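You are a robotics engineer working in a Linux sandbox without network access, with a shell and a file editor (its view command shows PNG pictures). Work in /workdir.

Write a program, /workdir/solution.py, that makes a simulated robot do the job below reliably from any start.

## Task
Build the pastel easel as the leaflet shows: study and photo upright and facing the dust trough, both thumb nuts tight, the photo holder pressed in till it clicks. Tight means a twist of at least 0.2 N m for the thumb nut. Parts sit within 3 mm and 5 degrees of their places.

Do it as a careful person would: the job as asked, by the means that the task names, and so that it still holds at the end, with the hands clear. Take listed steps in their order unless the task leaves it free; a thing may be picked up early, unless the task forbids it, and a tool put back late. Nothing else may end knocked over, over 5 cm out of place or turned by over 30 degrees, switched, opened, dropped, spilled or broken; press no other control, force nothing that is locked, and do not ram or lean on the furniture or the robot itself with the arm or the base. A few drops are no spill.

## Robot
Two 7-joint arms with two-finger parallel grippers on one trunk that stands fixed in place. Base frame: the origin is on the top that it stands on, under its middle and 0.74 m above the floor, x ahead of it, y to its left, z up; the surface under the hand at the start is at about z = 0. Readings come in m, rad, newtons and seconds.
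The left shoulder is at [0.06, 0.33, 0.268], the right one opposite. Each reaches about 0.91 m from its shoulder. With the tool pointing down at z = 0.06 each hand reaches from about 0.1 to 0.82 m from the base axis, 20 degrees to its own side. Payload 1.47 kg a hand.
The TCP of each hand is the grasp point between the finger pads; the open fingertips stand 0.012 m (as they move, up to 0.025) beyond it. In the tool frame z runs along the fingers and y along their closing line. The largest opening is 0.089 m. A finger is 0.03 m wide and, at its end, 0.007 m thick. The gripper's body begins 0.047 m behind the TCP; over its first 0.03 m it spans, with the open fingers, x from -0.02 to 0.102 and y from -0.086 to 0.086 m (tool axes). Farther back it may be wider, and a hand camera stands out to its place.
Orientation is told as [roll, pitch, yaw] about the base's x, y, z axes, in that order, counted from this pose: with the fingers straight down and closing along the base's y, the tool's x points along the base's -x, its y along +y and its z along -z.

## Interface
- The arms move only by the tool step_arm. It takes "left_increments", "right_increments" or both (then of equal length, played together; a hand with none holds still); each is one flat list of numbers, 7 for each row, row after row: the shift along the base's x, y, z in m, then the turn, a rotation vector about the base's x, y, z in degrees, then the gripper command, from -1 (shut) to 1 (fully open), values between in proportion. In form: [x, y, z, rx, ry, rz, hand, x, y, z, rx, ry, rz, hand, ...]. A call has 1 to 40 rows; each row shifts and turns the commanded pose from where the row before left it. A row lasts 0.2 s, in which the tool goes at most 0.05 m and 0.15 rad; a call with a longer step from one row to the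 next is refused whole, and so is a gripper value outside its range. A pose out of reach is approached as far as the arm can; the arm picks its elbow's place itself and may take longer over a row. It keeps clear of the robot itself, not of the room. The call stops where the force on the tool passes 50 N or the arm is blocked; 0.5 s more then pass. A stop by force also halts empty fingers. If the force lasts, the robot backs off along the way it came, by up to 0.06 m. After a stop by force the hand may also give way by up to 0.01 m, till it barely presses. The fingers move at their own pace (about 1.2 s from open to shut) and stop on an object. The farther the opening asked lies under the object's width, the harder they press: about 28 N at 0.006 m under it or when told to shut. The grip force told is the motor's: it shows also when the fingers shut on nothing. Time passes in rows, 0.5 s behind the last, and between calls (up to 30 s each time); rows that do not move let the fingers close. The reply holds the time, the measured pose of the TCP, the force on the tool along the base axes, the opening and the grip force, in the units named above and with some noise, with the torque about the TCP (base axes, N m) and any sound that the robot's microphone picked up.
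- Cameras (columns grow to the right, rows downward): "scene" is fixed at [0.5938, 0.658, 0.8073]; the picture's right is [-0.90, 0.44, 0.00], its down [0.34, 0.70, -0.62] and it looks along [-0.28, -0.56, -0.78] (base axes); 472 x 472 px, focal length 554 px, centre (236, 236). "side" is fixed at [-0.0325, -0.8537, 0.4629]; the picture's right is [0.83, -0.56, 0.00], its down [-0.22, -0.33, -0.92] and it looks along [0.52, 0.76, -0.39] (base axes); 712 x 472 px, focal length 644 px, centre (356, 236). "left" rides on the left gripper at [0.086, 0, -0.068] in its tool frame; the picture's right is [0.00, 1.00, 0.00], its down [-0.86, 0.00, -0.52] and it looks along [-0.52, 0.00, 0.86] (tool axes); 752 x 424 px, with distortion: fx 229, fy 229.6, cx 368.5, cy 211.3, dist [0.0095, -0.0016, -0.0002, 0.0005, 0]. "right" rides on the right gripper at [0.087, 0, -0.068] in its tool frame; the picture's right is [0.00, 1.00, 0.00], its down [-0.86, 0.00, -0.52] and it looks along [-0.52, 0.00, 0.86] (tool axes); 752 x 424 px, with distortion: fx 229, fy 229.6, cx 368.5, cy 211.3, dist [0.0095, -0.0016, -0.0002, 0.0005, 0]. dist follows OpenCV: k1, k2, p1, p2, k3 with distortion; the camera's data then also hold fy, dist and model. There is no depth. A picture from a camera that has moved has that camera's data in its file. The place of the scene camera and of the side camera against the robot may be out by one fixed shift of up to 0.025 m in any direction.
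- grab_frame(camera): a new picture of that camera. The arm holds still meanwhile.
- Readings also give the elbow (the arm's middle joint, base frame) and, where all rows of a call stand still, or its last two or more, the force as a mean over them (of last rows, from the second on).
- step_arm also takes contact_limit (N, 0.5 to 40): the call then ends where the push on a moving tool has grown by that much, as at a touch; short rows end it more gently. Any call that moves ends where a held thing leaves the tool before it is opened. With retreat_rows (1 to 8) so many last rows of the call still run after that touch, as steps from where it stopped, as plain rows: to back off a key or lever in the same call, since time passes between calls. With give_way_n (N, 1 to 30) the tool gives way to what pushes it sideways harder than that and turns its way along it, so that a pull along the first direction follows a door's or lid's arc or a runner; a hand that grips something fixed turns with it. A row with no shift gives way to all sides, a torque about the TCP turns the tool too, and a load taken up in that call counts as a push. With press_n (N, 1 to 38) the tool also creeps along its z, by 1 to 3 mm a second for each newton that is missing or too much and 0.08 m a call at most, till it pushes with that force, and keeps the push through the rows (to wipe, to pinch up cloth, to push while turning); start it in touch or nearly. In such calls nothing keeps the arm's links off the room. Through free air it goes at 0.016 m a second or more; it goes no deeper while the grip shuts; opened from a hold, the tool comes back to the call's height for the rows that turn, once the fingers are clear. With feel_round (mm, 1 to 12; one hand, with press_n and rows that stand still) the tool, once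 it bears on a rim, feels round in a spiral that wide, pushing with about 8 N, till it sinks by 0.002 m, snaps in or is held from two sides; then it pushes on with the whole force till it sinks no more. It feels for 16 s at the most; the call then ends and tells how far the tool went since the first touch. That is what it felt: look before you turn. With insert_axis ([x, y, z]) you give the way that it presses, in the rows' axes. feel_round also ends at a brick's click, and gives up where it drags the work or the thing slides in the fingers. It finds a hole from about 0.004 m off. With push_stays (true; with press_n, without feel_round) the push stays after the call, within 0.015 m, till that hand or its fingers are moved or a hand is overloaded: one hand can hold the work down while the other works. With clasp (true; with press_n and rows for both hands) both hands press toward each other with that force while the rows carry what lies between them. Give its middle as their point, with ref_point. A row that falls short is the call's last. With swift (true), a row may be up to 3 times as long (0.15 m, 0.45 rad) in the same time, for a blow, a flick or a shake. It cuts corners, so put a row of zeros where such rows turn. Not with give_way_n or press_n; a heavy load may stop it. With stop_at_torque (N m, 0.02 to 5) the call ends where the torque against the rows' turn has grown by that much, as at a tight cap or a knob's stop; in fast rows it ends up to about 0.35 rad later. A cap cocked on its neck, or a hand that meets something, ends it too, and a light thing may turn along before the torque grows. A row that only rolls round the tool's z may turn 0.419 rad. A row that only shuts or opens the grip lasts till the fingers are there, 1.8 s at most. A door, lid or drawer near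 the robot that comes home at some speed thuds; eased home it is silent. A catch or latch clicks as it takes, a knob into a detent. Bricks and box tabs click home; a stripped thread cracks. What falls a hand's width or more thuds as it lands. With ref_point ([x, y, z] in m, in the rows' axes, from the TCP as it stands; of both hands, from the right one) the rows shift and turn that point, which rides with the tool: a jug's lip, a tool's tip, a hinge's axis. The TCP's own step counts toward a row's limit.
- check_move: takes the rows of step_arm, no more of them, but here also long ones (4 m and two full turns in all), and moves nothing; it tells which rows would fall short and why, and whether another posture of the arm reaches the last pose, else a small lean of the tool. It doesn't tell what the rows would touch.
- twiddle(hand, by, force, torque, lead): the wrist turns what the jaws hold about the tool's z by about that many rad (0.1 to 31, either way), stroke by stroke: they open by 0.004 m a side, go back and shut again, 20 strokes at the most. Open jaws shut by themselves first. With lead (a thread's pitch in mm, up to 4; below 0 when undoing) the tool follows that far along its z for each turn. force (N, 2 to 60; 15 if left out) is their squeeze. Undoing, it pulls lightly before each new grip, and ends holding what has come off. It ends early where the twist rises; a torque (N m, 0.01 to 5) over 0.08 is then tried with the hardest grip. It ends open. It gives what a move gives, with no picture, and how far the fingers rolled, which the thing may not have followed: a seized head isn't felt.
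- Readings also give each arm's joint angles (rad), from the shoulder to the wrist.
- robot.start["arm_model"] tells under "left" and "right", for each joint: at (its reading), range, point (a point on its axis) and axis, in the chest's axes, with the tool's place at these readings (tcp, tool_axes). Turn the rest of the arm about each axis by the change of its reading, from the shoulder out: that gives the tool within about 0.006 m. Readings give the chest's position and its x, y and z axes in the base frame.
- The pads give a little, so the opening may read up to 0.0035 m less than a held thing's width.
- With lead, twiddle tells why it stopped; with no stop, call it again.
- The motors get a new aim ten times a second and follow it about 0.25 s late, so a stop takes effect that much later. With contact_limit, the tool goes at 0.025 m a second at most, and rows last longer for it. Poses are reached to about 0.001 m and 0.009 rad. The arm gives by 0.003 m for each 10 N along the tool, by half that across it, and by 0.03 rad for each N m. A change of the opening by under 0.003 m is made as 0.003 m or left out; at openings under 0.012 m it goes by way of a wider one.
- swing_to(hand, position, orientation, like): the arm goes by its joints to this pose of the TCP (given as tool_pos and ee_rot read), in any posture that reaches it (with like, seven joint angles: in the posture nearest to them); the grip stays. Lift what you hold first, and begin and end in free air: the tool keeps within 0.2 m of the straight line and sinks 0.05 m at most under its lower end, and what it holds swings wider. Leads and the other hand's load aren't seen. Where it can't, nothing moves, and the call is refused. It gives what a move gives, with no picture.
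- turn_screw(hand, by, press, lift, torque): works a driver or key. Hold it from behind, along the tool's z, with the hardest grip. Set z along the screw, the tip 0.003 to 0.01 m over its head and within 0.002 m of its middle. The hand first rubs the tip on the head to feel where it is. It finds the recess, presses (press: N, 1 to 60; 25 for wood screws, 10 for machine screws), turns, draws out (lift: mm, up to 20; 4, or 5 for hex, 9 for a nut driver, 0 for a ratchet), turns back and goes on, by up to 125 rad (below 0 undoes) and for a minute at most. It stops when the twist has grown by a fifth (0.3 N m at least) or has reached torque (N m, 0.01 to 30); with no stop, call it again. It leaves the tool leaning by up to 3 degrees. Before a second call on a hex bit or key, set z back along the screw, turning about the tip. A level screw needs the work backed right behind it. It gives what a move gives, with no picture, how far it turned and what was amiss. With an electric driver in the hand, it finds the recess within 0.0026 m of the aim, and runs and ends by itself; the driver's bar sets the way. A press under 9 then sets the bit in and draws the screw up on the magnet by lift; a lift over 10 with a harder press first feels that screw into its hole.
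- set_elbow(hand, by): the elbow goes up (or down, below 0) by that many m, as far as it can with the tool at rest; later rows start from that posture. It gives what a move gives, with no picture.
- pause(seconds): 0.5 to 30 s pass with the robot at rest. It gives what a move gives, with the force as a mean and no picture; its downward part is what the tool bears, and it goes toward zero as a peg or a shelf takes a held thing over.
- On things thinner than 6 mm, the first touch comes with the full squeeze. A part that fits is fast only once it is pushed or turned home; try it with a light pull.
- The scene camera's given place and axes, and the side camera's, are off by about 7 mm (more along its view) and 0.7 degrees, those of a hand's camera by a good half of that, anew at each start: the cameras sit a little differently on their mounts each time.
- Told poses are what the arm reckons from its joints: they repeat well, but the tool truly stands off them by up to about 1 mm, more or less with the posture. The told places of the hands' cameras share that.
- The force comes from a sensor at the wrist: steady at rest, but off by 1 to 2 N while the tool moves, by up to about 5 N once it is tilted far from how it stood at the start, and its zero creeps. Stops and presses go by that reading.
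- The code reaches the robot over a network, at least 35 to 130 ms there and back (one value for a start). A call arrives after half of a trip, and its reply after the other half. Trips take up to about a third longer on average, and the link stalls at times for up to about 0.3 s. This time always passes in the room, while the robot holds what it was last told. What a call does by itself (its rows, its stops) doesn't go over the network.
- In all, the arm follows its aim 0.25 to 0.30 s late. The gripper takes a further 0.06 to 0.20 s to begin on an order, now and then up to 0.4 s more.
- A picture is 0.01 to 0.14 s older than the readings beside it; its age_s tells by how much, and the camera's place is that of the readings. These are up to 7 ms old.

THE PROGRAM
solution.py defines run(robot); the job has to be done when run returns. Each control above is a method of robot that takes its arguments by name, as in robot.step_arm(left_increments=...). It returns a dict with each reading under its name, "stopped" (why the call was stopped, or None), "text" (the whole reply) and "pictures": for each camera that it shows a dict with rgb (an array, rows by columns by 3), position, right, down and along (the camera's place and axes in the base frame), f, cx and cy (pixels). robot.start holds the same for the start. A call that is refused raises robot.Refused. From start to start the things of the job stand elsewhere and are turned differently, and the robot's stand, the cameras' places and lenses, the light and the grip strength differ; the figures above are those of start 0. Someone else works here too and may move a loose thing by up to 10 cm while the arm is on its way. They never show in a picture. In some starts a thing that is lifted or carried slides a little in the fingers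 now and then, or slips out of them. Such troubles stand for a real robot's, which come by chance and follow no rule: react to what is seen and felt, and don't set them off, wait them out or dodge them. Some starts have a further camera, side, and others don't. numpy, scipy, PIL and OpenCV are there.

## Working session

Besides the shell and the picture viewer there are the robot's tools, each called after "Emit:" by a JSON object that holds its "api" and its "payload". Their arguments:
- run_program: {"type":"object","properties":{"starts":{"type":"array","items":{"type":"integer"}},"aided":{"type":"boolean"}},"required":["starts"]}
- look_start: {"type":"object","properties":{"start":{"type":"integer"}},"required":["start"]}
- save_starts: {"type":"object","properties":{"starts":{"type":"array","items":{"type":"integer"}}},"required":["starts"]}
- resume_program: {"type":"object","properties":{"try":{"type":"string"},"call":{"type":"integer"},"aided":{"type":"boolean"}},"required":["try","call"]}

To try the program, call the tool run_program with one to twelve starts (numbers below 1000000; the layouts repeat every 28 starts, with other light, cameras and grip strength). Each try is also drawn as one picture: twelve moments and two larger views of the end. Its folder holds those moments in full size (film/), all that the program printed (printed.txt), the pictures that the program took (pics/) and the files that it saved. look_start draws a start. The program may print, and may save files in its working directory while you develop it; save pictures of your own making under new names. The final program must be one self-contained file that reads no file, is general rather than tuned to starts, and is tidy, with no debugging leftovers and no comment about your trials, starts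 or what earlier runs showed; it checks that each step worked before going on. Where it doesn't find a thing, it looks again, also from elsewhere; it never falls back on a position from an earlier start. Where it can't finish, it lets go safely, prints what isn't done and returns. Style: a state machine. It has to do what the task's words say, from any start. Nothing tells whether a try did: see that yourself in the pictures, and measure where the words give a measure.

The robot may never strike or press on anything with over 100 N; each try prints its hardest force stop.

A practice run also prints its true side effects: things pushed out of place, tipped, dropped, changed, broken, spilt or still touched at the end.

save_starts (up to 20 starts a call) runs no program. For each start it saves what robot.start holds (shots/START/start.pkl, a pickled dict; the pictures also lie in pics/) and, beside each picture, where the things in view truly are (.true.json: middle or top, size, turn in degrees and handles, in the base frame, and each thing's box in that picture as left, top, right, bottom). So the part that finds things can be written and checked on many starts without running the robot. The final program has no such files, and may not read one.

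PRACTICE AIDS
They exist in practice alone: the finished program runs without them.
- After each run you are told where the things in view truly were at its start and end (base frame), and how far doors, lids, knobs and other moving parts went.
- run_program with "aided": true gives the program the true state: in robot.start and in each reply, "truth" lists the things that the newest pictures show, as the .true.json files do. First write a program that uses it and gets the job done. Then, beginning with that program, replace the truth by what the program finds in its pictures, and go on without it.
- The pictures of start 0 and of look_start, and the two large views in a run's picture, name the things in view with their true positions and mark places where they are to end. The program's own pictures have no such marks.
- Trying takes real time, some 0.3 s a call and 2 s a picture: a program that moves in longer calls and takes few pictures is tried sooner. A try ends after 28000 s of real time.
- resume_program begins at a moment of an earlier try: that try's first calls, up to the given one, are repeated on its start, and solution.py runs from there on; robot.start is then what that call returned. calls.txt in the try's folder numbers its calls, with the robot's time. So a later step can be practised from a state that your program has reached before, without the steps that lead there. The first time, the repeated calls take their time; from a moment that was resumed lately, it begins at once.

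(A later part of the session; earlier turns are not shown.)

View /workdir/tmp/sceneA.png

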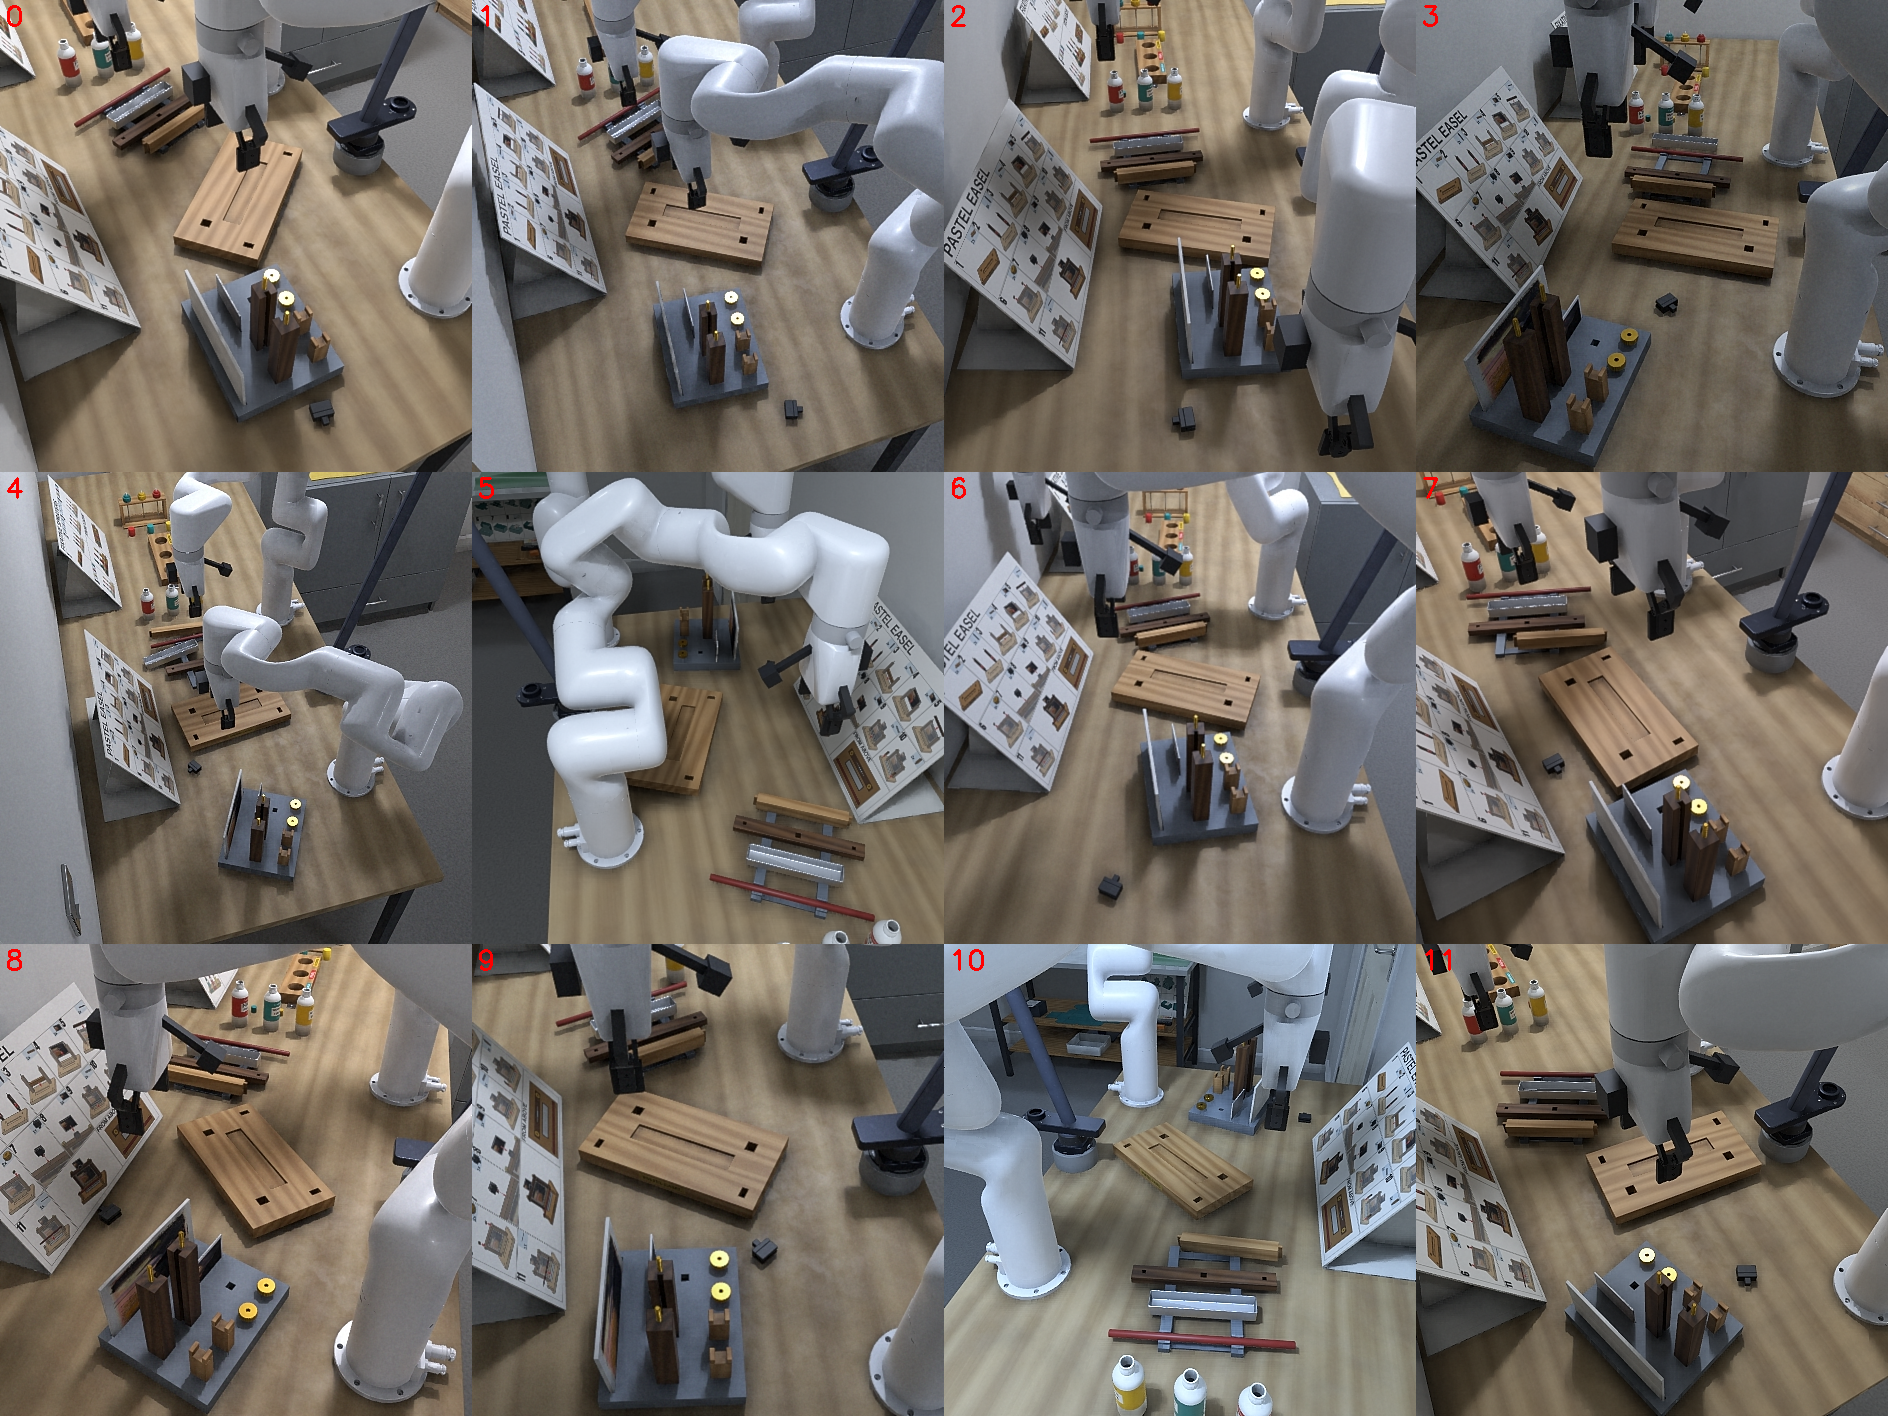

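View /workdir/tmp/sideA.png

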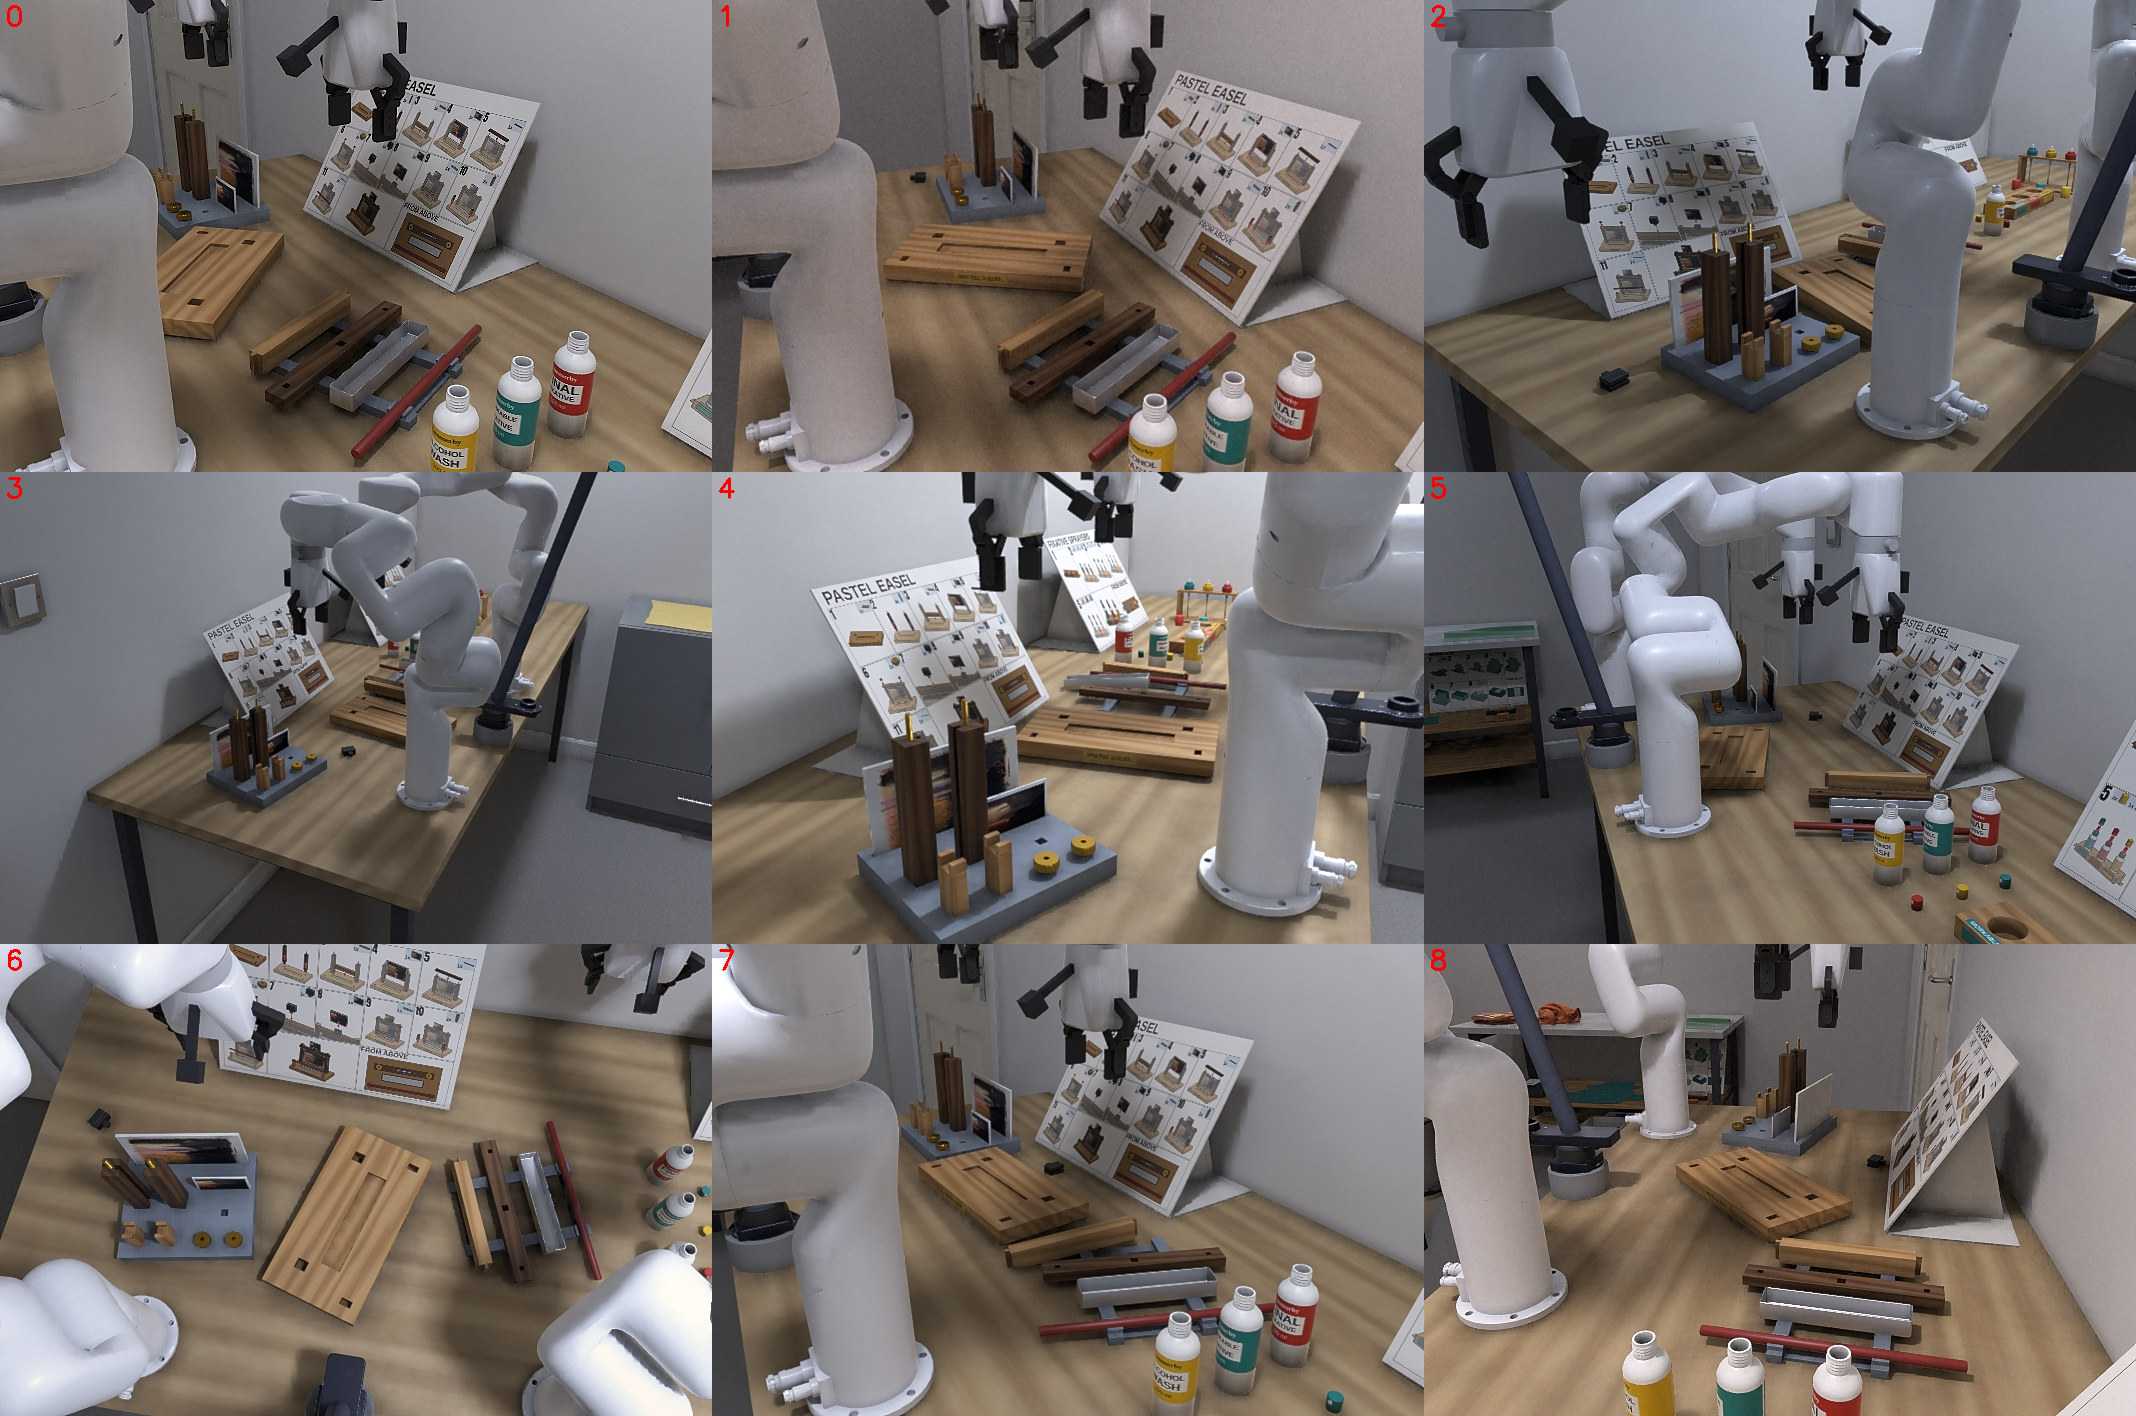

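```bash
cd /workdir; python3 - <<'E'
import json,glob,os,pickle,numpy as np
def rel(t,ref):
    a=np.radians(ref['yaw']);R=np.array([[np.cos(a),np.sin(a)],[-np.sin(a),np.cos(a)]])
    p=R@(np.array(t['centre'][:2])-ref['centre'][:2])
    return f"({p[0]*1000:.0f},{p[1]*1000:.0f},z{t['centre'][2]*1000:.0f},y{(t['yaw']-ref['yaw']+180)%360-180:.0f},t{t['tilt']})"
names=set()
for s in range(28):
    th={}
    for f in sorted(glob.glob(f'shots/{s}/pics/*.true.json')):
        for t in json.load(open(f))['things']:
            th[(t['name'],tuple(t['centre']))]=t
    T=list(th.values())
    names|={t['name'] for t in T}
    g=lambda n:[t for t in T if t['name']==n]
    print('==',s,[ (t['name'],t['centre'],t['yaw']) for t in g('easel leaflet')])
    ref=g('top rail')[0]
    print('   top',ref['centre'],ref['yaw'],' '.join(n+rel(t,ref) for n in('grey batten rest','ledge rail','top rail','dust trough','red hand rest stick') for t in g(n)))
    ref=g('mounted sunset study')[0]
    print('   study',ref['centre'],ref['yaw'],' '.join(n.split()[-1]+rel(t,ref) for n in('grey parts stand','grooved post','hand rest fork','thumb nut','small photo card','photo holder') for t in g(n)))
print(names)
E
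```

```text
== 0 []
   top [0.329, -0.287, 0.019] 22.0 grey batten rest(-0,-28,z9,y-90,t0) ledge rail(0,57,z26,y0,t0) top rail(0,0,z19,y0,t0) dust trough(-1,-60,z23,y0,t0) red hand rest stick(-1,-117,z18,y0,t13)
   study [0.456, 0.287, 0.066] -90.0 stand(-0,-76,z17,y0,t0) post(-75,-71,z104,y0,t0) post(-15,-71,z104,y-180,t0) fork(-75,-136,z46,y0,t0) fork(-25,-136,z46,y0,t0) nut(30,-141,z33,y0,t0) nut(80,-141,z33,y0,t0) card(58,-50,z44,y0,t1) holder(-151,-102,z8,y78,t90)
== 1 [('easel leaflet', [0.649, -0.106, 0.133], -90.0)]
   top [0.342, -0.303, 0.019] 26.0 grey batten rest(-0,-28,z9,y-90,t0) ledge rail(0,58,z26,y0,t0) top rail(0,0,z19,y0,t0) dust trough(-0,-60,z23,y0,t0) red hand rest stick(-0,-117,z18,y0,t13)
   study [0.466, 0.278, 0.066] -95.0 post(-75,-71,z104,y0,t0) post(-15,-71,z104,y-180,t0) fork(-74,-136,z46,y0,t0) fork(-24,-136,z46,y0,t0) nut(30,-141,z33,y0,t0) nut(81,-141,z33,y0,t0) card(59,-50,z44,y0,t1) holder(-160,-199,z8,y168,t90)
== 2 [('easel leaflet', [0.619, 0.205, 0.133], -96.0)]
   top [0.381, -0.135, 0.019] 5.0 grey batten rest(1,-28,z9,y-90,t0) ledge rail(1,56,z26,y0,t0) top rail(0,0,z19,y0,t0) dust trough(-0,-60,z23,y0,t0) red hand rest stick(-0,-117,z18,y0,t13)
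   study [0.357, 0.352, 0.066] -91.0 post(-76,-69,z104,y0,t0) post(-16,-70,z104,y-180,t0) fork(-76,-134,z46,y0,t0) fork(-27,-134,z46,y0,t0) nut(28,-141,z33,y0,t0) nut(78,-141,z33,y0,t0) card(58,-50,z44,y0,t1) holder(-182,20,z8,y4,t90)
== 3 []
   top [0.32, -0.158, 0.019] -5.0 grey batten rest(0,-28,z9,y-90,t0) ledge rail(0,57,z26,y0,t0) top rail(0,0,z19,y0,t0) dust trough(17,-192,z11,y-179,t0) red hand rest stick(0,-117,z18,y0,t13)
   study [0.492, 0.4, 0.066] -101.0 stand(0,-75,z17,y0,t0) post(-75,-71,z104,y0,t0) post(-15,-71,z104,y-180,t0) fork(-74,-136,z46,y0,t0) fork(-25,-135,z46,y0,t0) nut(30,-141,z33,y0,t0) nut(80,-140,z33,y0,t0) card(58,-50,z44,y0,t1) holder(191,-168,z8,y147,t90)
== 4 []
   top [0.334, -0.157, 0.019] 4.0 grey batten rest(0,-28,z9,y-90,t0) ledge rail(34,-167,z14,y-8,t0) top rail(0,0,z19,y0,t0) dust trough(90,-65,z20,y5,t6) red hand rest stick(-0,-117,z18,y0,t13)
   study [0.399, 0.399, 0.066] -117.0 stand(-0,-76,z17,y0,t0) post(-75,-71,z104,y0,t0) post(-16,-71,z104,y-180,t0) fork(-75,-136,z46,y0,t0) fork(-25,-135,z46,y0,t0) nut(29,-141,z33,y0,t0) nut(80,-141,z33,y0,t0) card(58,-50,z44,y0,t1) holder(152,140,z8,y58,t90)
== 5 []
   top [0.405, -0.407, 0.019] -26.0 grey batten rest(0,-28,z9,y-90,t0) ledge rail(1,57,z26,y0,t0) top rail(0,0,z19,y0,t0) dust trough(0,-60,z23,y0,t0) red hand rest stick(0,-117,z18,y0,t13)
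   study [0.434, 0.225, 0.066] -100.0 stand(1,-75,z17,y0,t0) post(-74,-71,z104,y0,t0) post(-14,-70,z104,y-180,t0) fork(-74,-136,z46,y0,t0) fork(-24,-135,z46,y0,t0) nut(31,-140,z33,y0,t0) nut(82,-140,z33,y0,t0) card(58,-49,z44,y0,t1) holder(103,101,z8,y-21,t90)
== 6 [('easel leaflet', [0.631, 0.099, 0.133], -93.0)]
   top [0.352, -0.214, 0.019] 19.0 ledge rail(0,56,z26,y0,t0) top rail(0,0,z19,y0,t0) dust trough(0,-60,z23,y0,t0) red hand rest stick(1,-118,z18,y0,t13)
   study [0.353, 0.312, 0.066] -80.0 post(-75,-70,z104,y0,t0) post(-15,-70,z104,y173,t0) fork(-76,-135,z46,y0,t0) fork(-26,-136,z46,y0,t0) nut(29,-140,z33,y0,t0) nut(80,-141,z33,y0,t0) card(58,-50,z44,y0,t1) holder(-169,86,z8,y-123,t90)
== 7 [('easel leaflet', [0.639, 0.01, 0.133], -88.0)]
   top [0.409, -0.307, 0.019] -21.0 grey batten rest(-0,-28,z9,y-90,t0) ledge rail(-71,60,z25,y7,t7) top rail(0,0,z19,y0,t0) dust trough(0,-60,z23,y0,t0) red hand rest stick(-0,-117,z18,y0,t13)
   study [0.469, 0.289, 0.066] -89.0 post(-75,-71,z104,y0,t0) post(-15,-71,z104,y-180,t0) fork(-74,-136,z46,y0,t0) fork(-24,-136,z46,y0,t0) nut(31,-141,z33,y0,t0) nut(81,-140,z33,y0,t0) card(58,-50,z44,y0,t1) holder(230,16,z8,y96,t90)
== 8 [('easel leaflet', [0.635, 0.092, 0.133], -95.0)]
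   top [0.46, -0.282, 0.019] -6.0 ledge rail(0,57,z26,y0,t0) top rail(0,0,z19,y0,t0) dust trough(1,-59,z23,y0,t0) red hand rest stick(1,-117,z18,y0,t13)
   study [0.389, 0.307, 0.066] -109.0 stand(1,-76,z17,y0,t0) post(-74,-71,z104,y0,t0) post(-15,-71,z104,y-180,t0) fork(-74,-136,z46,y0,t0) fork(-24,-136,z46,y0,t0) nut(31,-140,z33,y0,t0) nut(81,-140,z33,y0,t0) card(58,-50,z44,y0,t1) holder(85,170,z8,y-5,t90)
== 9 []
   top [0.37, -0.361, 0.019] 21.0 grey batten rest(0,-28,z9,y-90,t0) ledge rail(-1,57,z26,y0,t0) top rail(0,0,z19,y0,t0) dust trough(-0,-60,z23,y0,t0) red hand rest stick(0,-117,z18,y0,t13)
   study [0.439, 0.222, 0.066] -94.0 post(-75,-69,z104,y0,t0) post(-16,-70,z104,y-180,t0) fork(-76,-135,z46,y0,t0) fork(-27,-135,z46,y0,t0) nut(29,-140,z33,y0,t0) nut(79,-141,z33,y0,t0) card(58,-50,z44,y0,t1) holder(111,-204,z8,y-49,t90)
== 10 [('easel leaflet', [0.641, 0.004, 0.133], -87.0)]
   top [0.356, -0.293, 0.019] 9.0 ledge rail(43,70,z26,y-12,t7) top rail(0,0,z19,y0,t0) dust trough(-0,-60,z23,y0,t0) red hand rest stick(-1,-116,z18,y0,t13)
   study [0.401, 0.305, 0.066] -103.0 stand(1,-76,z17,y0,t0) post(-74,-71,z104,y0,t0) post(-14,-71,z104,y-180,t0) fork(-74,-136,z46,y0,t0) fork(-24,-136,z46,y0,t0) nut(31,-141,z33,y0,t0) nut(82,-140,z33,y0,t0) card(59,-50,z44,y0,t1) holder(-29,110,z8,y105,t90)
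== 11 []
   top [0.385, -0.283, 0.019] -28.0 grey batten rest(0,-28,z9,y-90,t0) ledge rail(0,57,z26,y0,t0) top rail(0,0,z19,y0,t0) dust trough(0,-60,z23,y0,t0) red hand rest stick(-0,-117,z18,y0,t13)
   study [0.482, 0.243, 0.066] -72.0 stand(-0,-76,z17,y0,t0) post(-75,-70,z104,y0,t0) post(-15,-71,z104,y-180,t0) fork(-76,-135,z46,y0,t0) fork(-25,-136,z46,y0,t0) nut(30,-141,z33,y0,t0) nut(79,-140,z33,y0,t0) card(58,-50,z44,y0,t1) holder(-54,-243,z8,y45,t90)
== 12 [('easel leaflet', [0.635, 0.015, 0.133], -90.0)]
   top [0.282, -0.274, 0.019] -13.0 ledge rail(-21,71,z26,y-175,t0) top rail(0,0,z19,y0,t0) dust trough(0,-59,z23,y0,t0) red hand rest stick(0,-117,z18,y0,t13)
   study [0.474, 0.256, 0.066] -89.0 stand(1,-75,z17,y0,t0) post(-74,-71,z104,y0,t0) post(-14,-70,z104,y-180,t0) fork(-74,-136,z46,y0,t0) fork(-24,-136,z46,y0,t0) nut(31,-140,z33,y0,t0) nut(81,-139,z33,y0,t0) card(58,-49,z44,y0,t1) holder(80,-217,z8,y-8,t90)
== 13 [('easel leaflet', [0.643, 0.1, 0.133], -90.0)]
   top [0.395, -0.161, 0.019] 0.0 grey batten rest(-1,-28,z9,y-90,t0) ledge rail(0,57,z26,y0,t0) top rail(0,0,z19,y0,t0) dust trough(-1,-182,z11,y-6,t0) red hand rest stick(-1,-118,z18,y0,t13)
   study [0.39, 0.411, 0.066] -97.0 post(-75,-71,z104,y0,t0) post(-15,-70,z104,y-180,t0) fork(-74,-136,z46,y0,t0) fork(-24,-136,z46,y0,t0) nut(31,-140,z33,y0,t0) nut(81,-140,z33,y0,t0) card(58,-49,z44,y0,t1) holder(106,139,z8,y-86,t90)
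== 14 [('easel leaflet', [0.652, 0.015, 0.133], -90.0)]
   top [0.324, -0.297, 0.019] -19.0 ledge rail(0,57,z26,y0,t0) top rail(0,0,z19,y0,t0) dust trough(-0,-60,z23,y0,t0) red hand rest stick(-1,-118,z18,y0,t13)
   study [0.467, 0.332, 0.066] -95.0 stand(-0,-75,z17,y0,t0) post(-75,-70,z104,y0,t0) post(-15,-70,z104,y-180,t0) fork(-76,-135,z46,y0,t0) fork(-25,-135,z46,y0,t0) nut(29,-140,z33,y0,t0) nut(80,-141,z33,y0,t0) card(58,-49,z44,y0,t1) holder(190,52,z8,y-36,t90)
== 15 []
   top [0.228, -0.083, 0.007] -94.0 grey batten rest(196,171,z9,y4,t0) ledge rail(112,275,z14,y17,t0) top rail(0,0,z7,y0,t0) dust trough(339,261,z11,y109,t0) red hand rest stick(284,177,z18,y94,t13)
   study [0.479, 0.334, 0.066] -93.0 stand(-0,-75,z17,y0,t0) post(-75,-70,z104,y0,t0) post(-15,-71,z104,y-180,t0) fork(-75,-135,z46,y0,t0) fork(-25,-135,z46,y0,t0) nut(29,-141,z33,y0,t0) nut(79,-141,z33,y0,t0) card(58,-50,z44,y0,t1) holder(-24,-246,z8,y-125,t90)
== 16 [('easel leaflet', [0.566, 0.1, 0.133], -86.0)]
   top [0.425, -0.241, 0.019] 13.0 grey batten rest(-0,-28,z9,y-90,t0) ledge rail(-47,157,z14,y161,t0) top rail(0,0,z19,y0,t0) dust trough(-0,-59,z23,y0,t0) red hand rest stick(-1,-117,z18,y0,t13)
   study [0.369, 0.377, 0.066] -91.0 post(-76,-70,z104,y0,t0) post(-16,-70,z104,y-180,t0) fork(-76,-135,z46,y0,t0) fork(-26,-135,z46,y0,t0) nut(28,-141,z33,y0,t0) nut(78,-141,z33,y0,t0) card(58,-50,z44,y0,t1) holder(-76,-183,z8,y7,t90)
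== 17 [('easel leaflet', [0.576, 0.163, 0.133], -91.0)]
   top [0.429, -0.172, 0.019] -3.0 grey batten rest(0,-28,z9,y-90,t0) ledge rail(-138,64,z21,y-5,t4) top rail(0,0,z19,y0,t0) dust trough(-82,-227,z11,y5,t0) red hand rest stick(0,-117,z18,y0,t13)
   study [0.375, 0.337, 0.066] -97.0 post(-75,-71,z104,y0,t0) post(-15,-70,z104,y-180,t0) fork(-75,-135,z46,y0,t0) fork(-25,-135,z46,y0,t0) nut(30,-140,z33,y0,t0) nut(80,-140,z33,y0,t0) card(59,-50,z44,y0,t1) holder(171,-113,z8,y-114,t90)
== 18 [('easel leaflet', [0.599, 0.063, 0.133], -89.0)]
   top [0.36, -0.214, 0.019] -15.0 ledge rail(13,155,z17,y91,t2) top rail(0,0,z19,y0,t0) dust trough(1,-60,z23,y0,t0) red hand rest stick(0,-117,z18,y0,t13)
   study [0.435, 0.352, 0.066] -97.0 stand(-1,-76,z17,y0,t0) post(-76,-71,z104,y0,t0) post(-16,-70,z104,y-180,t0) fork(-76,-135,z46,y0,t0) fork(-26,-136,z46,y0,t0) nut(29,-140,z33,y0,t0) nut(79,-141,z33,y0,t0) card(58,-50,z44,y0,t1) holder(-10,-267,z8,y-67,t90)
== 19 [('easel leaflet', [0.643, 0.0, 0.133], -90.0)]
   top [0.375, -0.27, 0.019] -18.0 ledge rail(0,58,z26,y0,t0) top rail(0,0,z19,y0,t0) dust trough(-1,-59,z23,y0,t0) red hand rest stick(-1,-117,z18,y0,t13)
   study [0.438, 0.296, 0.066] -110.0 stand(-0,-76,z17,y0,t0) post(-75,-71,z104,y0,t0) post(-15,-70,z104,y-180,t0) fork(-75,-136,z46,y0,t0) fork(-25,-136,z46,y0,t0) nut(30,-140,z33,y0,t0) nut(80,-140,z33,y0,t0) card(57,-49,z44,y0,t1) holder(227,166,z8,y-9,t90)
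== 20 [('easel leaflet', [0.643, -0.08, 0.133], -89.0)]
   top [0.279, -0.4, 0.019] -29.0 ledge rail(60,203,z14,y33,t0) top rail(0,0,z19,y0,t0) dust trough(-0,-60,z23,y0,t0) red hand rest stick(0,-116,z18,y0,t13)
   study [0.456, 0.208, 0.066] -90.0 stand(-0,-76,z17,y0,t0) post(-75,-70,z104,y0,t0) post(-15,-71,z104,y-180,t0) fork(-76,-135,z46,y0,t0) fork(-26,-136,z46,y0,t0) nut(29,-141,z33,y0,t0) nut(79,-141,z33,y0,t0) card(58,-50,z44,y0,t1) holder(152,-76,z8,y129,t90)
== 21 [('easel leaflet', [0.641, 0.074, 0.133], -93.0)]
   top [0.425, -0.246, 0.019] 3.0 grey batten rest(-0,-28,z9,y-90,t0) ledge rail(-99,58,z23,y-178,t5) top rail(0,0,z19,y0,t0) dust trough(-0,-60,z23,y0,t0) red hand rest stick(1,-117,z18,y0,t13)
   study [0.46, 0.34, 0.066] -90.0 post(-75,-71,z104,y0,t0) post(-15,-71,z104,y-180,t0) fork(-75,-136,z46,y0,t0) fork(-25,-136,z46,y0,t0) nut(30,-141,z33,y0,t0) nut(80,-141,z33,y0,t0) card(58,-50,z44,y0,t1) holder(-133,-104,z8,y75,t90)
== 22 []
   top [0.323, -0.14, 0.019] 13.0 grey batten rest(-0,-28,z9,y-90,t0) ledge rail(-0,57,z26,y0,t0) top rail(0,0,z19,y0,t0) dust trough(53,-215,z11,y-180,t0) red hand rest stick(-1,-117,z18,y0,t13)
   study [0.414, 0.413, 0.066] -76.0 stand(1,-75,z17,y0,t0) post(-74,-71,z104,y0,t0) post(-15,-71,z104,y-180,t0) fork(-74,-136,z46,y0,t0) fork(-24,-136,z46,y0,t0) nut(31,-141,z33,y0,t0) nut(82,-140,z33,y0,t0) card(59,-50,z44,y0,t1) holder(103,75,z8,y-14,t90)
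== 23 [('easel leaflet', [0.591, 0.037, 0.133], -89.0)]
   top [0.284, -0.262, 0.019] 3.0 ledge rail(-0,57,z26,y0,t0) top rail(0,0,z19,y0,t0) dust trough(-0,-60,z23,y0,t0) red hand rest stick(1,-117,z18,y0,t13)
   study [0.433, 0.369, 0.066] -86.0 stand(-0,-75,z17,y0,t0) post(-75,-70,z104,y0,t0) post(-15,-70,z104,y-180,t0) fork(-75,-135,z46,y0,t0) fork(-24,-135,z46,y0,t0) nut(30,-139,z33,y0,t0) nut(80,-140,z33,y0,t0) card(58,-49,z44,y0,t1) holder(273,-271,z8,y22,t90)
== 24 [('easel leaflet', [0.593, 0.1, 0.133], -90.0)]
   top [0.458, 0.131, 0.007] -87.0 ledge rail(254,-138,z26,y-85,t0) top rail(0,0,z7,y0,t0) dust trough(373,-113,z23,y94,t0) red hand rest stick(430,-110,z18,y94,t13)
   study [0.4, 0.384, 0.066] -87.0 stand(0,-76,z17,y0,t0) post(-75,-71,z104,y0,t0) post(-15,-70,z104,y-180,t0) fork(-74,-136,z46,y0,t0) fork(-24,-136,z46,y0,t0) nut(31,-141,z33,y0,t0) nut(81,-140,z33,y0,t0) card(58,-50,z44,y0,t1) holder(-49,-208,z8,y52,t90)
== 25 [('easel leaflet', [0.571, 0.109, 0.133], -86.0)]
   top [0.311, -0.177, 0.019] -4.0 ledge rail(0,57,z26,y0,t0) top rail(0,0,z19,y0,t0) dust trough(104,-204,z11,y-4,t0) red hand rest stick(1,-117,z18,y0,t13)
   study [0.367, 0.358, 0.066] -73.0 stand(-0,-75,z17,y0,t0) post(-75,-71,z104,y0,t0) post(-15,-71,z104,y-180,t0) fork(-75,-136,z46,y0,t0) fork(-25,-136,z46,y0,t0) nut(30,-140,z33,y0,t0) nut(80,-141,z33,y0,t0) card(58,-50,z44,y0,t1) holder(-140,35,z8,y-9,t90)
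== 26 []
   top [0.293, -0.051, 0.019] -27.0 grey batten rest(1,-28,z9,y-90,t0) ledge rail(-22,61,z26,y-180,t0) top rail(0,0,z19,y0,t0) dust trough(0,-60,z23,y0,t0) red hand rest stick(1,-117,z18,y0,t13)
   study [0.471, 0.54, 0.066] -82.0 stand(1,-75,z17,y0,t0) post(-75,-70,z104,y0,t0) post(-15,-71,z104,y-180,t0) fork(-75,-136,z46,y0,t0) fork(-24,-135,z46,y0,t0) nut(31,-140,z33,y0,t0) nut(80,-140,z33,y0,t0) card(58,-50,z44,y0,t1) holder(4,-182,z8,y78,t90)
== 27 [('easel leaflet', [0.567, -0.051, 0.133], -89.0)]
   top [0.313, -0.286, 0.019] 11.0 grey batten rest(-0,-28,z9,y-90,t0) ledge rail(33,-198,z14,y175,t0) top rail(0,0,z19,y0,t0) dust trough(-0,-60,z23,y0,t0) red hand rest stick(-0,-117,z18,y0,t13)
   study [0.361, 0.267, 0.066] -86.0 post(-76,-70,z104,y0,t0) post(-16,-70,z104,y-180,t0) fork(-77,-135,z46,y0,t0) fork(-27,-135,z46,y0,t0) nut(28,-140,z33,y0,t0) nut(78,-141,z33,y0,t0) card(58,-50,z44,y0,t1) holder(166,-134,z8,y-2,t90)
{'red hand rest stick', 'grey parts stand', 'easel leaflet', 'top rail', 'dust trough', 'thumb nut', 'ledge rail', 'grey batten rest', 'mounted sunset study', 'grooved post', 'small photo card', 'photo holder', 'easel base', 'small red bottle', 'hand rest fork'}
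```

```bash
cd /workdir; cat > devlib.py <<'E'
import numpy as np, cv2, pickle, os, math
from scipy.spatial.transform import Rotation as Rot
R0=np.diag([-1.,1.,-1.])
def rpy2R(r): return Rot.from_euler('xyz',r).as_matrix()@R0
def R2rpy(R): return Rot.from_matrix(R@R0.T).as_euler('xyz')
def Rz(a): return Rot.from_euler('z',a,degrees=True).as_matrix()
def Ry(a): return Rot.from_euler('y',a,degrees=True).as_matrix()
def Rx(a): return Rot.from_euler('x',a,degrees=True).as_matrix()
def down(yaw,pitch=0,roll=0): return Rz(yaw)@Ry(pitch)@Rx(roll)@R0
class Dev:
    def __init__(s,robot):
        s.r=robot; s.last=robot.start; s.g={'left':1,'right':1}; s.n=0
    def pose(s,h): return np.array(s.last[h+'_tool_pos']),rpy2R(s.last[h+'_ee_rot'])
    def move(s,h,p=None,R=None,g=None,step=0.04,rstep=0.13,**kw):
        p0,Ra=s.pose(h)
        p=p0 if p is None else np.array(p,float); R=Ra if R is None else R
        if g is not None: s.g[h]=g
        rv=Rot.from_matrix(R@Ra.T).as_rotvec()
        n=max(1,int(math.ceil(max(np.linalg.norm(p-p0)/step,np.linalg.norm(rv)/rstep))))
        row=list((p-p0)/n)+list(np.degrees(rv)/n)+[s.g[h]]
        while n>0:
            k=min(n,40); n-=k
            s.last=s.r.step_arm(**{h+'_increments':[float(x) for x in row*k]},**kw)
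            if s.last['stopped']: print('STOP',s.last['stopped']); break
        q,Rq=s.pose(h)
        print(h,'at',q,'err',np.round((q-p)*1000,1),np.round(np.degrees(Rot.from_matrix(Rq@R.T).as_rotvec()),2),'F',s.last[h+'_ft_force'],'gap',s.last[h+'_finger_gap'],'t',s.last['time_s'])
        return s.last
    def snap(s,cam,name):
        r=s.r.grab_frame(camera=cam)
        pic=r['pictures'][cam]
        cv2.imwrite(f'{name}.png',pic['rgb'][:,:,::-1])
        pickle.dump({'pic':pic,'truth':r.get('truth'),'read':{k:v for k,v in r.items() if k not in('pictures','truth')}},open(f'{name}.pkl','wb'))
        return r
E
cat > solution.py <<'E'
import sys,os
sys.path.insert(0,'/workdir')
from devlib import *
def run(robot):
    print(os.getcwd(), os.listdir('.'), dir(robot))
    print(robot.start.get('truth'))
    d=Dev(robot)
    d.move('right',[0.35,-0.4,0.35])
    # leaflet at 0.635,0.015 facing -x
    k=0
    for (x,z) in ((0.60,0.30),(0.55,0.22),(0.50,0.14)):
        for y in (0.13,0.015,-0.10):
            r=d.move('left',[x-0.02,y,z],down(0,-15))
            if k==0: print(r['text']); print(r.keys(), r['pictures'].keys())
            d.snap('left',f'leaf{k}');k+=1
E
```

```text
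(no output)
```

Emit:
{"api": "run_program", "payload": {"starts": [12], "aided": true}}

```text
start 12: the program ran to its end; ended at 17 s after 19 calls; force stops 0; side effects: none; picture: runs/004_start12/film.png
truly, at the start (base frame, m): easel base middle [0.352, -0.02, 0.015], turned -177.0 degrees; grooved post middle [0.402, 0.329, 0.104], turned -89.0 degrees; hand rest fork middle [0.337, 0.328, 0.046], turned -89.0 degrees; grooved post middle [0.404, 0.269, 0.104], turned 91.0 degrees; hand rest fork middle [0.338, 0.278, 0.046], turned -89.0 degrees; mounted sunset study middle [0.474, 0.256, 0.066], turned -89.0 degrees; ledge rail middle [0.278, -0.2, 0.026], turned 172.0 degrees; top rail middle [0.282, -0.274, 0.019], turned -13.0 degrees; small photo card middle [0.426, 0.197, 0.044], turned -89.0 degrees; dust trough middle [0.269, -0.332, 0.023], turned -13.0 degrees; red hand rest stick middle [0.256, -0.388, 0.018], turned -13.0 degrees; thumb nut middle [0.335, 0.223, 0.033], turned -89.0 degrees; thumb nut middle [0.336, 0.173, 0.033], turned -89.0 degrees; photo holder middle [0.258, 0.172, 0.008], turned -97.0 degrees; grey parts stand middle [0.399, 0.254, 0.017], turned -89.0 degrees; easel leaflet middle [0.635, 0.015, 0.133], turned -90.0 degrees
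truly, at the end (base frame, m): easel base middle [0.352, -0.02, 0.015], turned -177.0 degrees; grooved post middle [0.402, 0.329, 0.104], turned -89.0 degrees; hand rest fork middle [0.337, 0.328, 0.046], turned -89.0 degrees; grooved post middle [0.404, 0.269, 0.104], turned 91.0 degrees; hand rest fork middle [0.338, 0.278, 0.046], turned -89.0 degrees; mounted sunset study middle [0.476, 0.256, 0.066], turned -89.0 degrees; ledge rail middle [0.278, -0.2, 0.026], turned 172.0 degrees; top rail middle [0.282, -0.274, 0.019], turned -13.0 degrees; small photo card middle [0.426, 0.197, 0.044], turned -89.0 degrees; dust trough middle [0.269, -0.332, 0.023], turned -13.0 degrees; red hand rest stick middle [0.256, -0.388, 0.018], turned -13.0 degrees; thumb nut middle [0.335, 0.223, 0.033], turned -89.0 degrees; thumb nut middle [0.336, 0.173, 0.033], turned -89.0 degrees; photo holder middle [0.258, 0.172, 0.008], turned -97.0 degrees; easel leaflet middle [0.635, 0.015, 0.133], turned -90.0 degrees; grey batten rest middle [0.276, -0.301, 0.009], turned -103.0 degrees
 0, 'foot_top_z': [0.0, 0.034]}, {'name': 'easel leaflet', 'centre': [0.635, 0.015, 0.133], 'size': [0.42, 0.193, 0.265], 'yaw': -90.0, 'tilt': 0, 'foot_top_z': [0.0, 0.265]}]
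right at [ 0.3502 -0.3987  0.3502] err [0.2 1.3 0.2] [-0.   -0.   -0.11] F [0.1, 0.2, -0.2] gap 0.0888 t 2.8
left at [0.5808 0.1302 0.2999] err [ 0.8  0.2 -0.1] [ 0.11 -0.01 -0.08] F [0.5, 0.5, 0.4] gap 0.0888 t 4.7
time_s: 4.7
left_tool_pos: [0.5808, 0.1302, 0.2999]
left_ee_rot: [0.002, -0.262, -0.002]
left_ft_force: [0.5, 0.5, 0.4]
left_ft_torque: [-0.07, 0.08, -0.02]
left_finger_gap: 0.0888
left_grip_force: 0.1
left_joint angles: [0.974, 0.094, -0.595, 1.817, -0.056, 1.005, -2.733]
left_elbow: [0.1242, 0.2881, 0.5559]
right_tool_pos: [0.3502, -0.3988, 0.3502]
right_ee_rot: [0.0, -0.001, 0.0]
right_ft_force: [-0.1, 0.1, 0.1]
right_ft_torque: [-0.02, -0.01, 0.01]
right_finger_gap: 0.0888
right_grip_force: 0.0
right_joint angles: [1.021, -0.979, -0.698, 2.183, -0.578, 1.772, -2.688]
right_elbow: [-0.027, -0.5358, 0.465]
left joints allow a turn about the tool's z of: [0.349, -6.283]
chest position: [0.0001, -0.0001, 0.2679]
chest axes: [[1.0, -0.0001, 0.0], [0.0001, 1.0, 0.0], [0.0, 0.0, 1.0]]
dict_keys(['stopped', 'text', 'time_s', 'left_tool_pos', 'left_ee_rot', 'left_ft_force', 'left_ft_torque', 'left_finger_gap', 'left_grip_force', 'left_joint angles', 'left_elbow', 'right_tool_pos', 'right_ee_rot', 'right_ft_force', 'right_ft_torque', 'right_finger_gap', 'right_grip_force', 'right_joint angles', 'right_elbow', "left joints allow a turn about the tool's z of", 'chest position', 'chest axes', 'truth', 'pictures']) dict_keys([])
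left at [0.5798 0.0145 0.3   ] err [-0.2 -0.5  0. ] [ 0.22 -0.01  0.06] F [0.1, 0.7, 0.1] gap 0.0888 t 6.0
left at [ 0.5798 -0.0995  0.2996] err [-0.2  0.5 -0.4] [-0.28 -0.13  0.04] F [0.0, -0.3, 0.1] gap 0.0888 t 7.2
left at [0.5292 0.13   0.22  ] err [-0.8  0.   0. ] [-0.28 -0.13 -0.07] F [0.1, 0.4, 0.0] gap 0.0888 t 9.3
left at [0.5313 0.0144 0.2205] err [ 1.3 -0.6  0.5] [0.11 0.22 0.03] F [0.2, -0.3, 0.3] gap 0.0888 t 10.6
left at [ 0.5298 -0.0999  0.2196] err [-0.2  0.1 -0.4] [0.11 0.1  0.03] F [-0.2, 0.0, 0.6] gap 0.0888 t 12.0
left at [0.4792 0.1303 0.1396] err [-0.8  0.3 -0.4] [-0.11  0.1  -0.14] F [-0.4, 0.3, 0.8] gap 0.0888 t 14.1
left at [0.4807 0.0146 0.1403] err [ 0.7 -0.4  0.3] [ 0.28 -0.18  0.07] F [0.3, -0.2, 0.3] gap 0.0888 t 15.3
left at [ 0.4802 -0.1     0.1396] err [ 0.2  0.  -0.4] [-0.28  0.22  0.21] F [0.2, 0.2, 0.4] gap 0.0888 t 16.6
```

```bash
cd /workdir; ls -R runs/004_start12 | head -80; head -c 1500 runs/004_start12/printed.txt; cat runs/004_start12/calls.txt | head
```

```text
runs/004_start12:
calls.txt
film
film.png
leaf0.pkl
leaf0.png
leaf1.pkl
leaf1.png
leaf2.pkl
leaf2.png
leaf3.pkl
leaf3.png
leaf4.pkl
leaf4.png
leaf5.pkl
leaf5.png
leaf6.pkl
leaf6.png
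leaf7.pkl
leaf7.png
leaf8.pkl
leaf8.png
pics
printed.txt
solution.py

runs/004_start12/film:
00_0s.png
01_0s.png
02_6s.png
03_6s.png
04_6s.png
05_6s.png
06_12s.png
07_12s.png
08_12s.png
09_12s.png
10_17s.png
11_17s.png

runs/004_start12/pics:
000_left.json
000_left.png
000_right.json
000_right.png
000_scene.json
000_scene.png
000_side.json
000_side.png
003_left.json
003_left.png
006_left.json
006_left.png
008_left.json
008_left.png
010_left.json
010_left.png
012_left.json
012_left.png
015_left.json
015_left.png
017_left.json
017_left.png
019_left.json
019_left.png
021_left.json
021_left.png
/workdir/runs/004_start12 ['.link', 'solution.py', 'printed.txt', 'pics'] ['Refused', '__class__', '__delattr__', '__dict__', '__dir__', '__doc__', '__eq__', '__firstlineno__', '__format__', '__ge__', '__getattr__', '__getattribute__', '__getstate__', '__gt__', '__hash__', '__init__', '__init_subclass__', '__le__', '__lt__', '__module__', '__ne__', '__new__', '__reduce__', '__reduce_ex__', '__repr__', '__setattr__', '__sizeof__', '__static_attributes__', '__str__', '__subclasshook__', '__weakref__', '_answer', '_n', 'start']
[{'name': 'easel base', 'centre': [0.352, -0.02, 0.015], 'size': [0.3, 0.16, 0.03], 'yaw': -177.0, 'tilt': 0, 'foot_top_z': [0.0, 0.03]}, {'name': 'grooved post', 'centre': [0.402, 0.329, 0.104], 'size': [0.026, 0.028, 0.196], 'yaw': -89.0, 'tilt': 0, 'foot_top_z': [0.006, 0.202]}, {'name': 'hand rest fork', 'centre': [0.337, 0.328, 0.046], 'size': [0.016, 0.026, 0.072], 'yaw': -89.0, 'tilt': 0, 'foot_top_z': [0.01, 0.082]}, {'name': 'grooved post', 'centre': [0.404, 0.269, 0.104], 'size': [0.026, 0.028, 0.196], 'yaw': 91.0, 'tilt': 0, 'foot_top_z': [0.006, 0.202]}, {'name': 'hand rest fork', 'centre': [0.338, 0.278, 0.046], 'size': [0.016, 0.026, 0.072], 'yaw': -89.0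, 'tilt': 0, 'foot_top_z': [0.01, 0.082]}, {'name': 'mounted sunset study', 'centre': [0.474, 0.256, 0.066], 'size': [0.19, 0.005, 0.12], 'yaw': -89.0, 'tilt': 2, 'foot_top_z': [0.006, 0.126]}, {'name': 'ledge rail', 'centre': [0.278, -0.2, 0.026], 'size': [0.19, 0.022, 0.028], 'yaw': 172.0, 1 2.8 s step_arm
2 4.7 s step_arm
3 4.8 s grab_frame
4 6.0 s step_arm
5 6.0 s grab_frame
6 7.2 s step_arm
7 7.3 s grab_frame
8 9.3 s step_arm
9 9.4 s grab_frame
10 10.6 s step_arm
```

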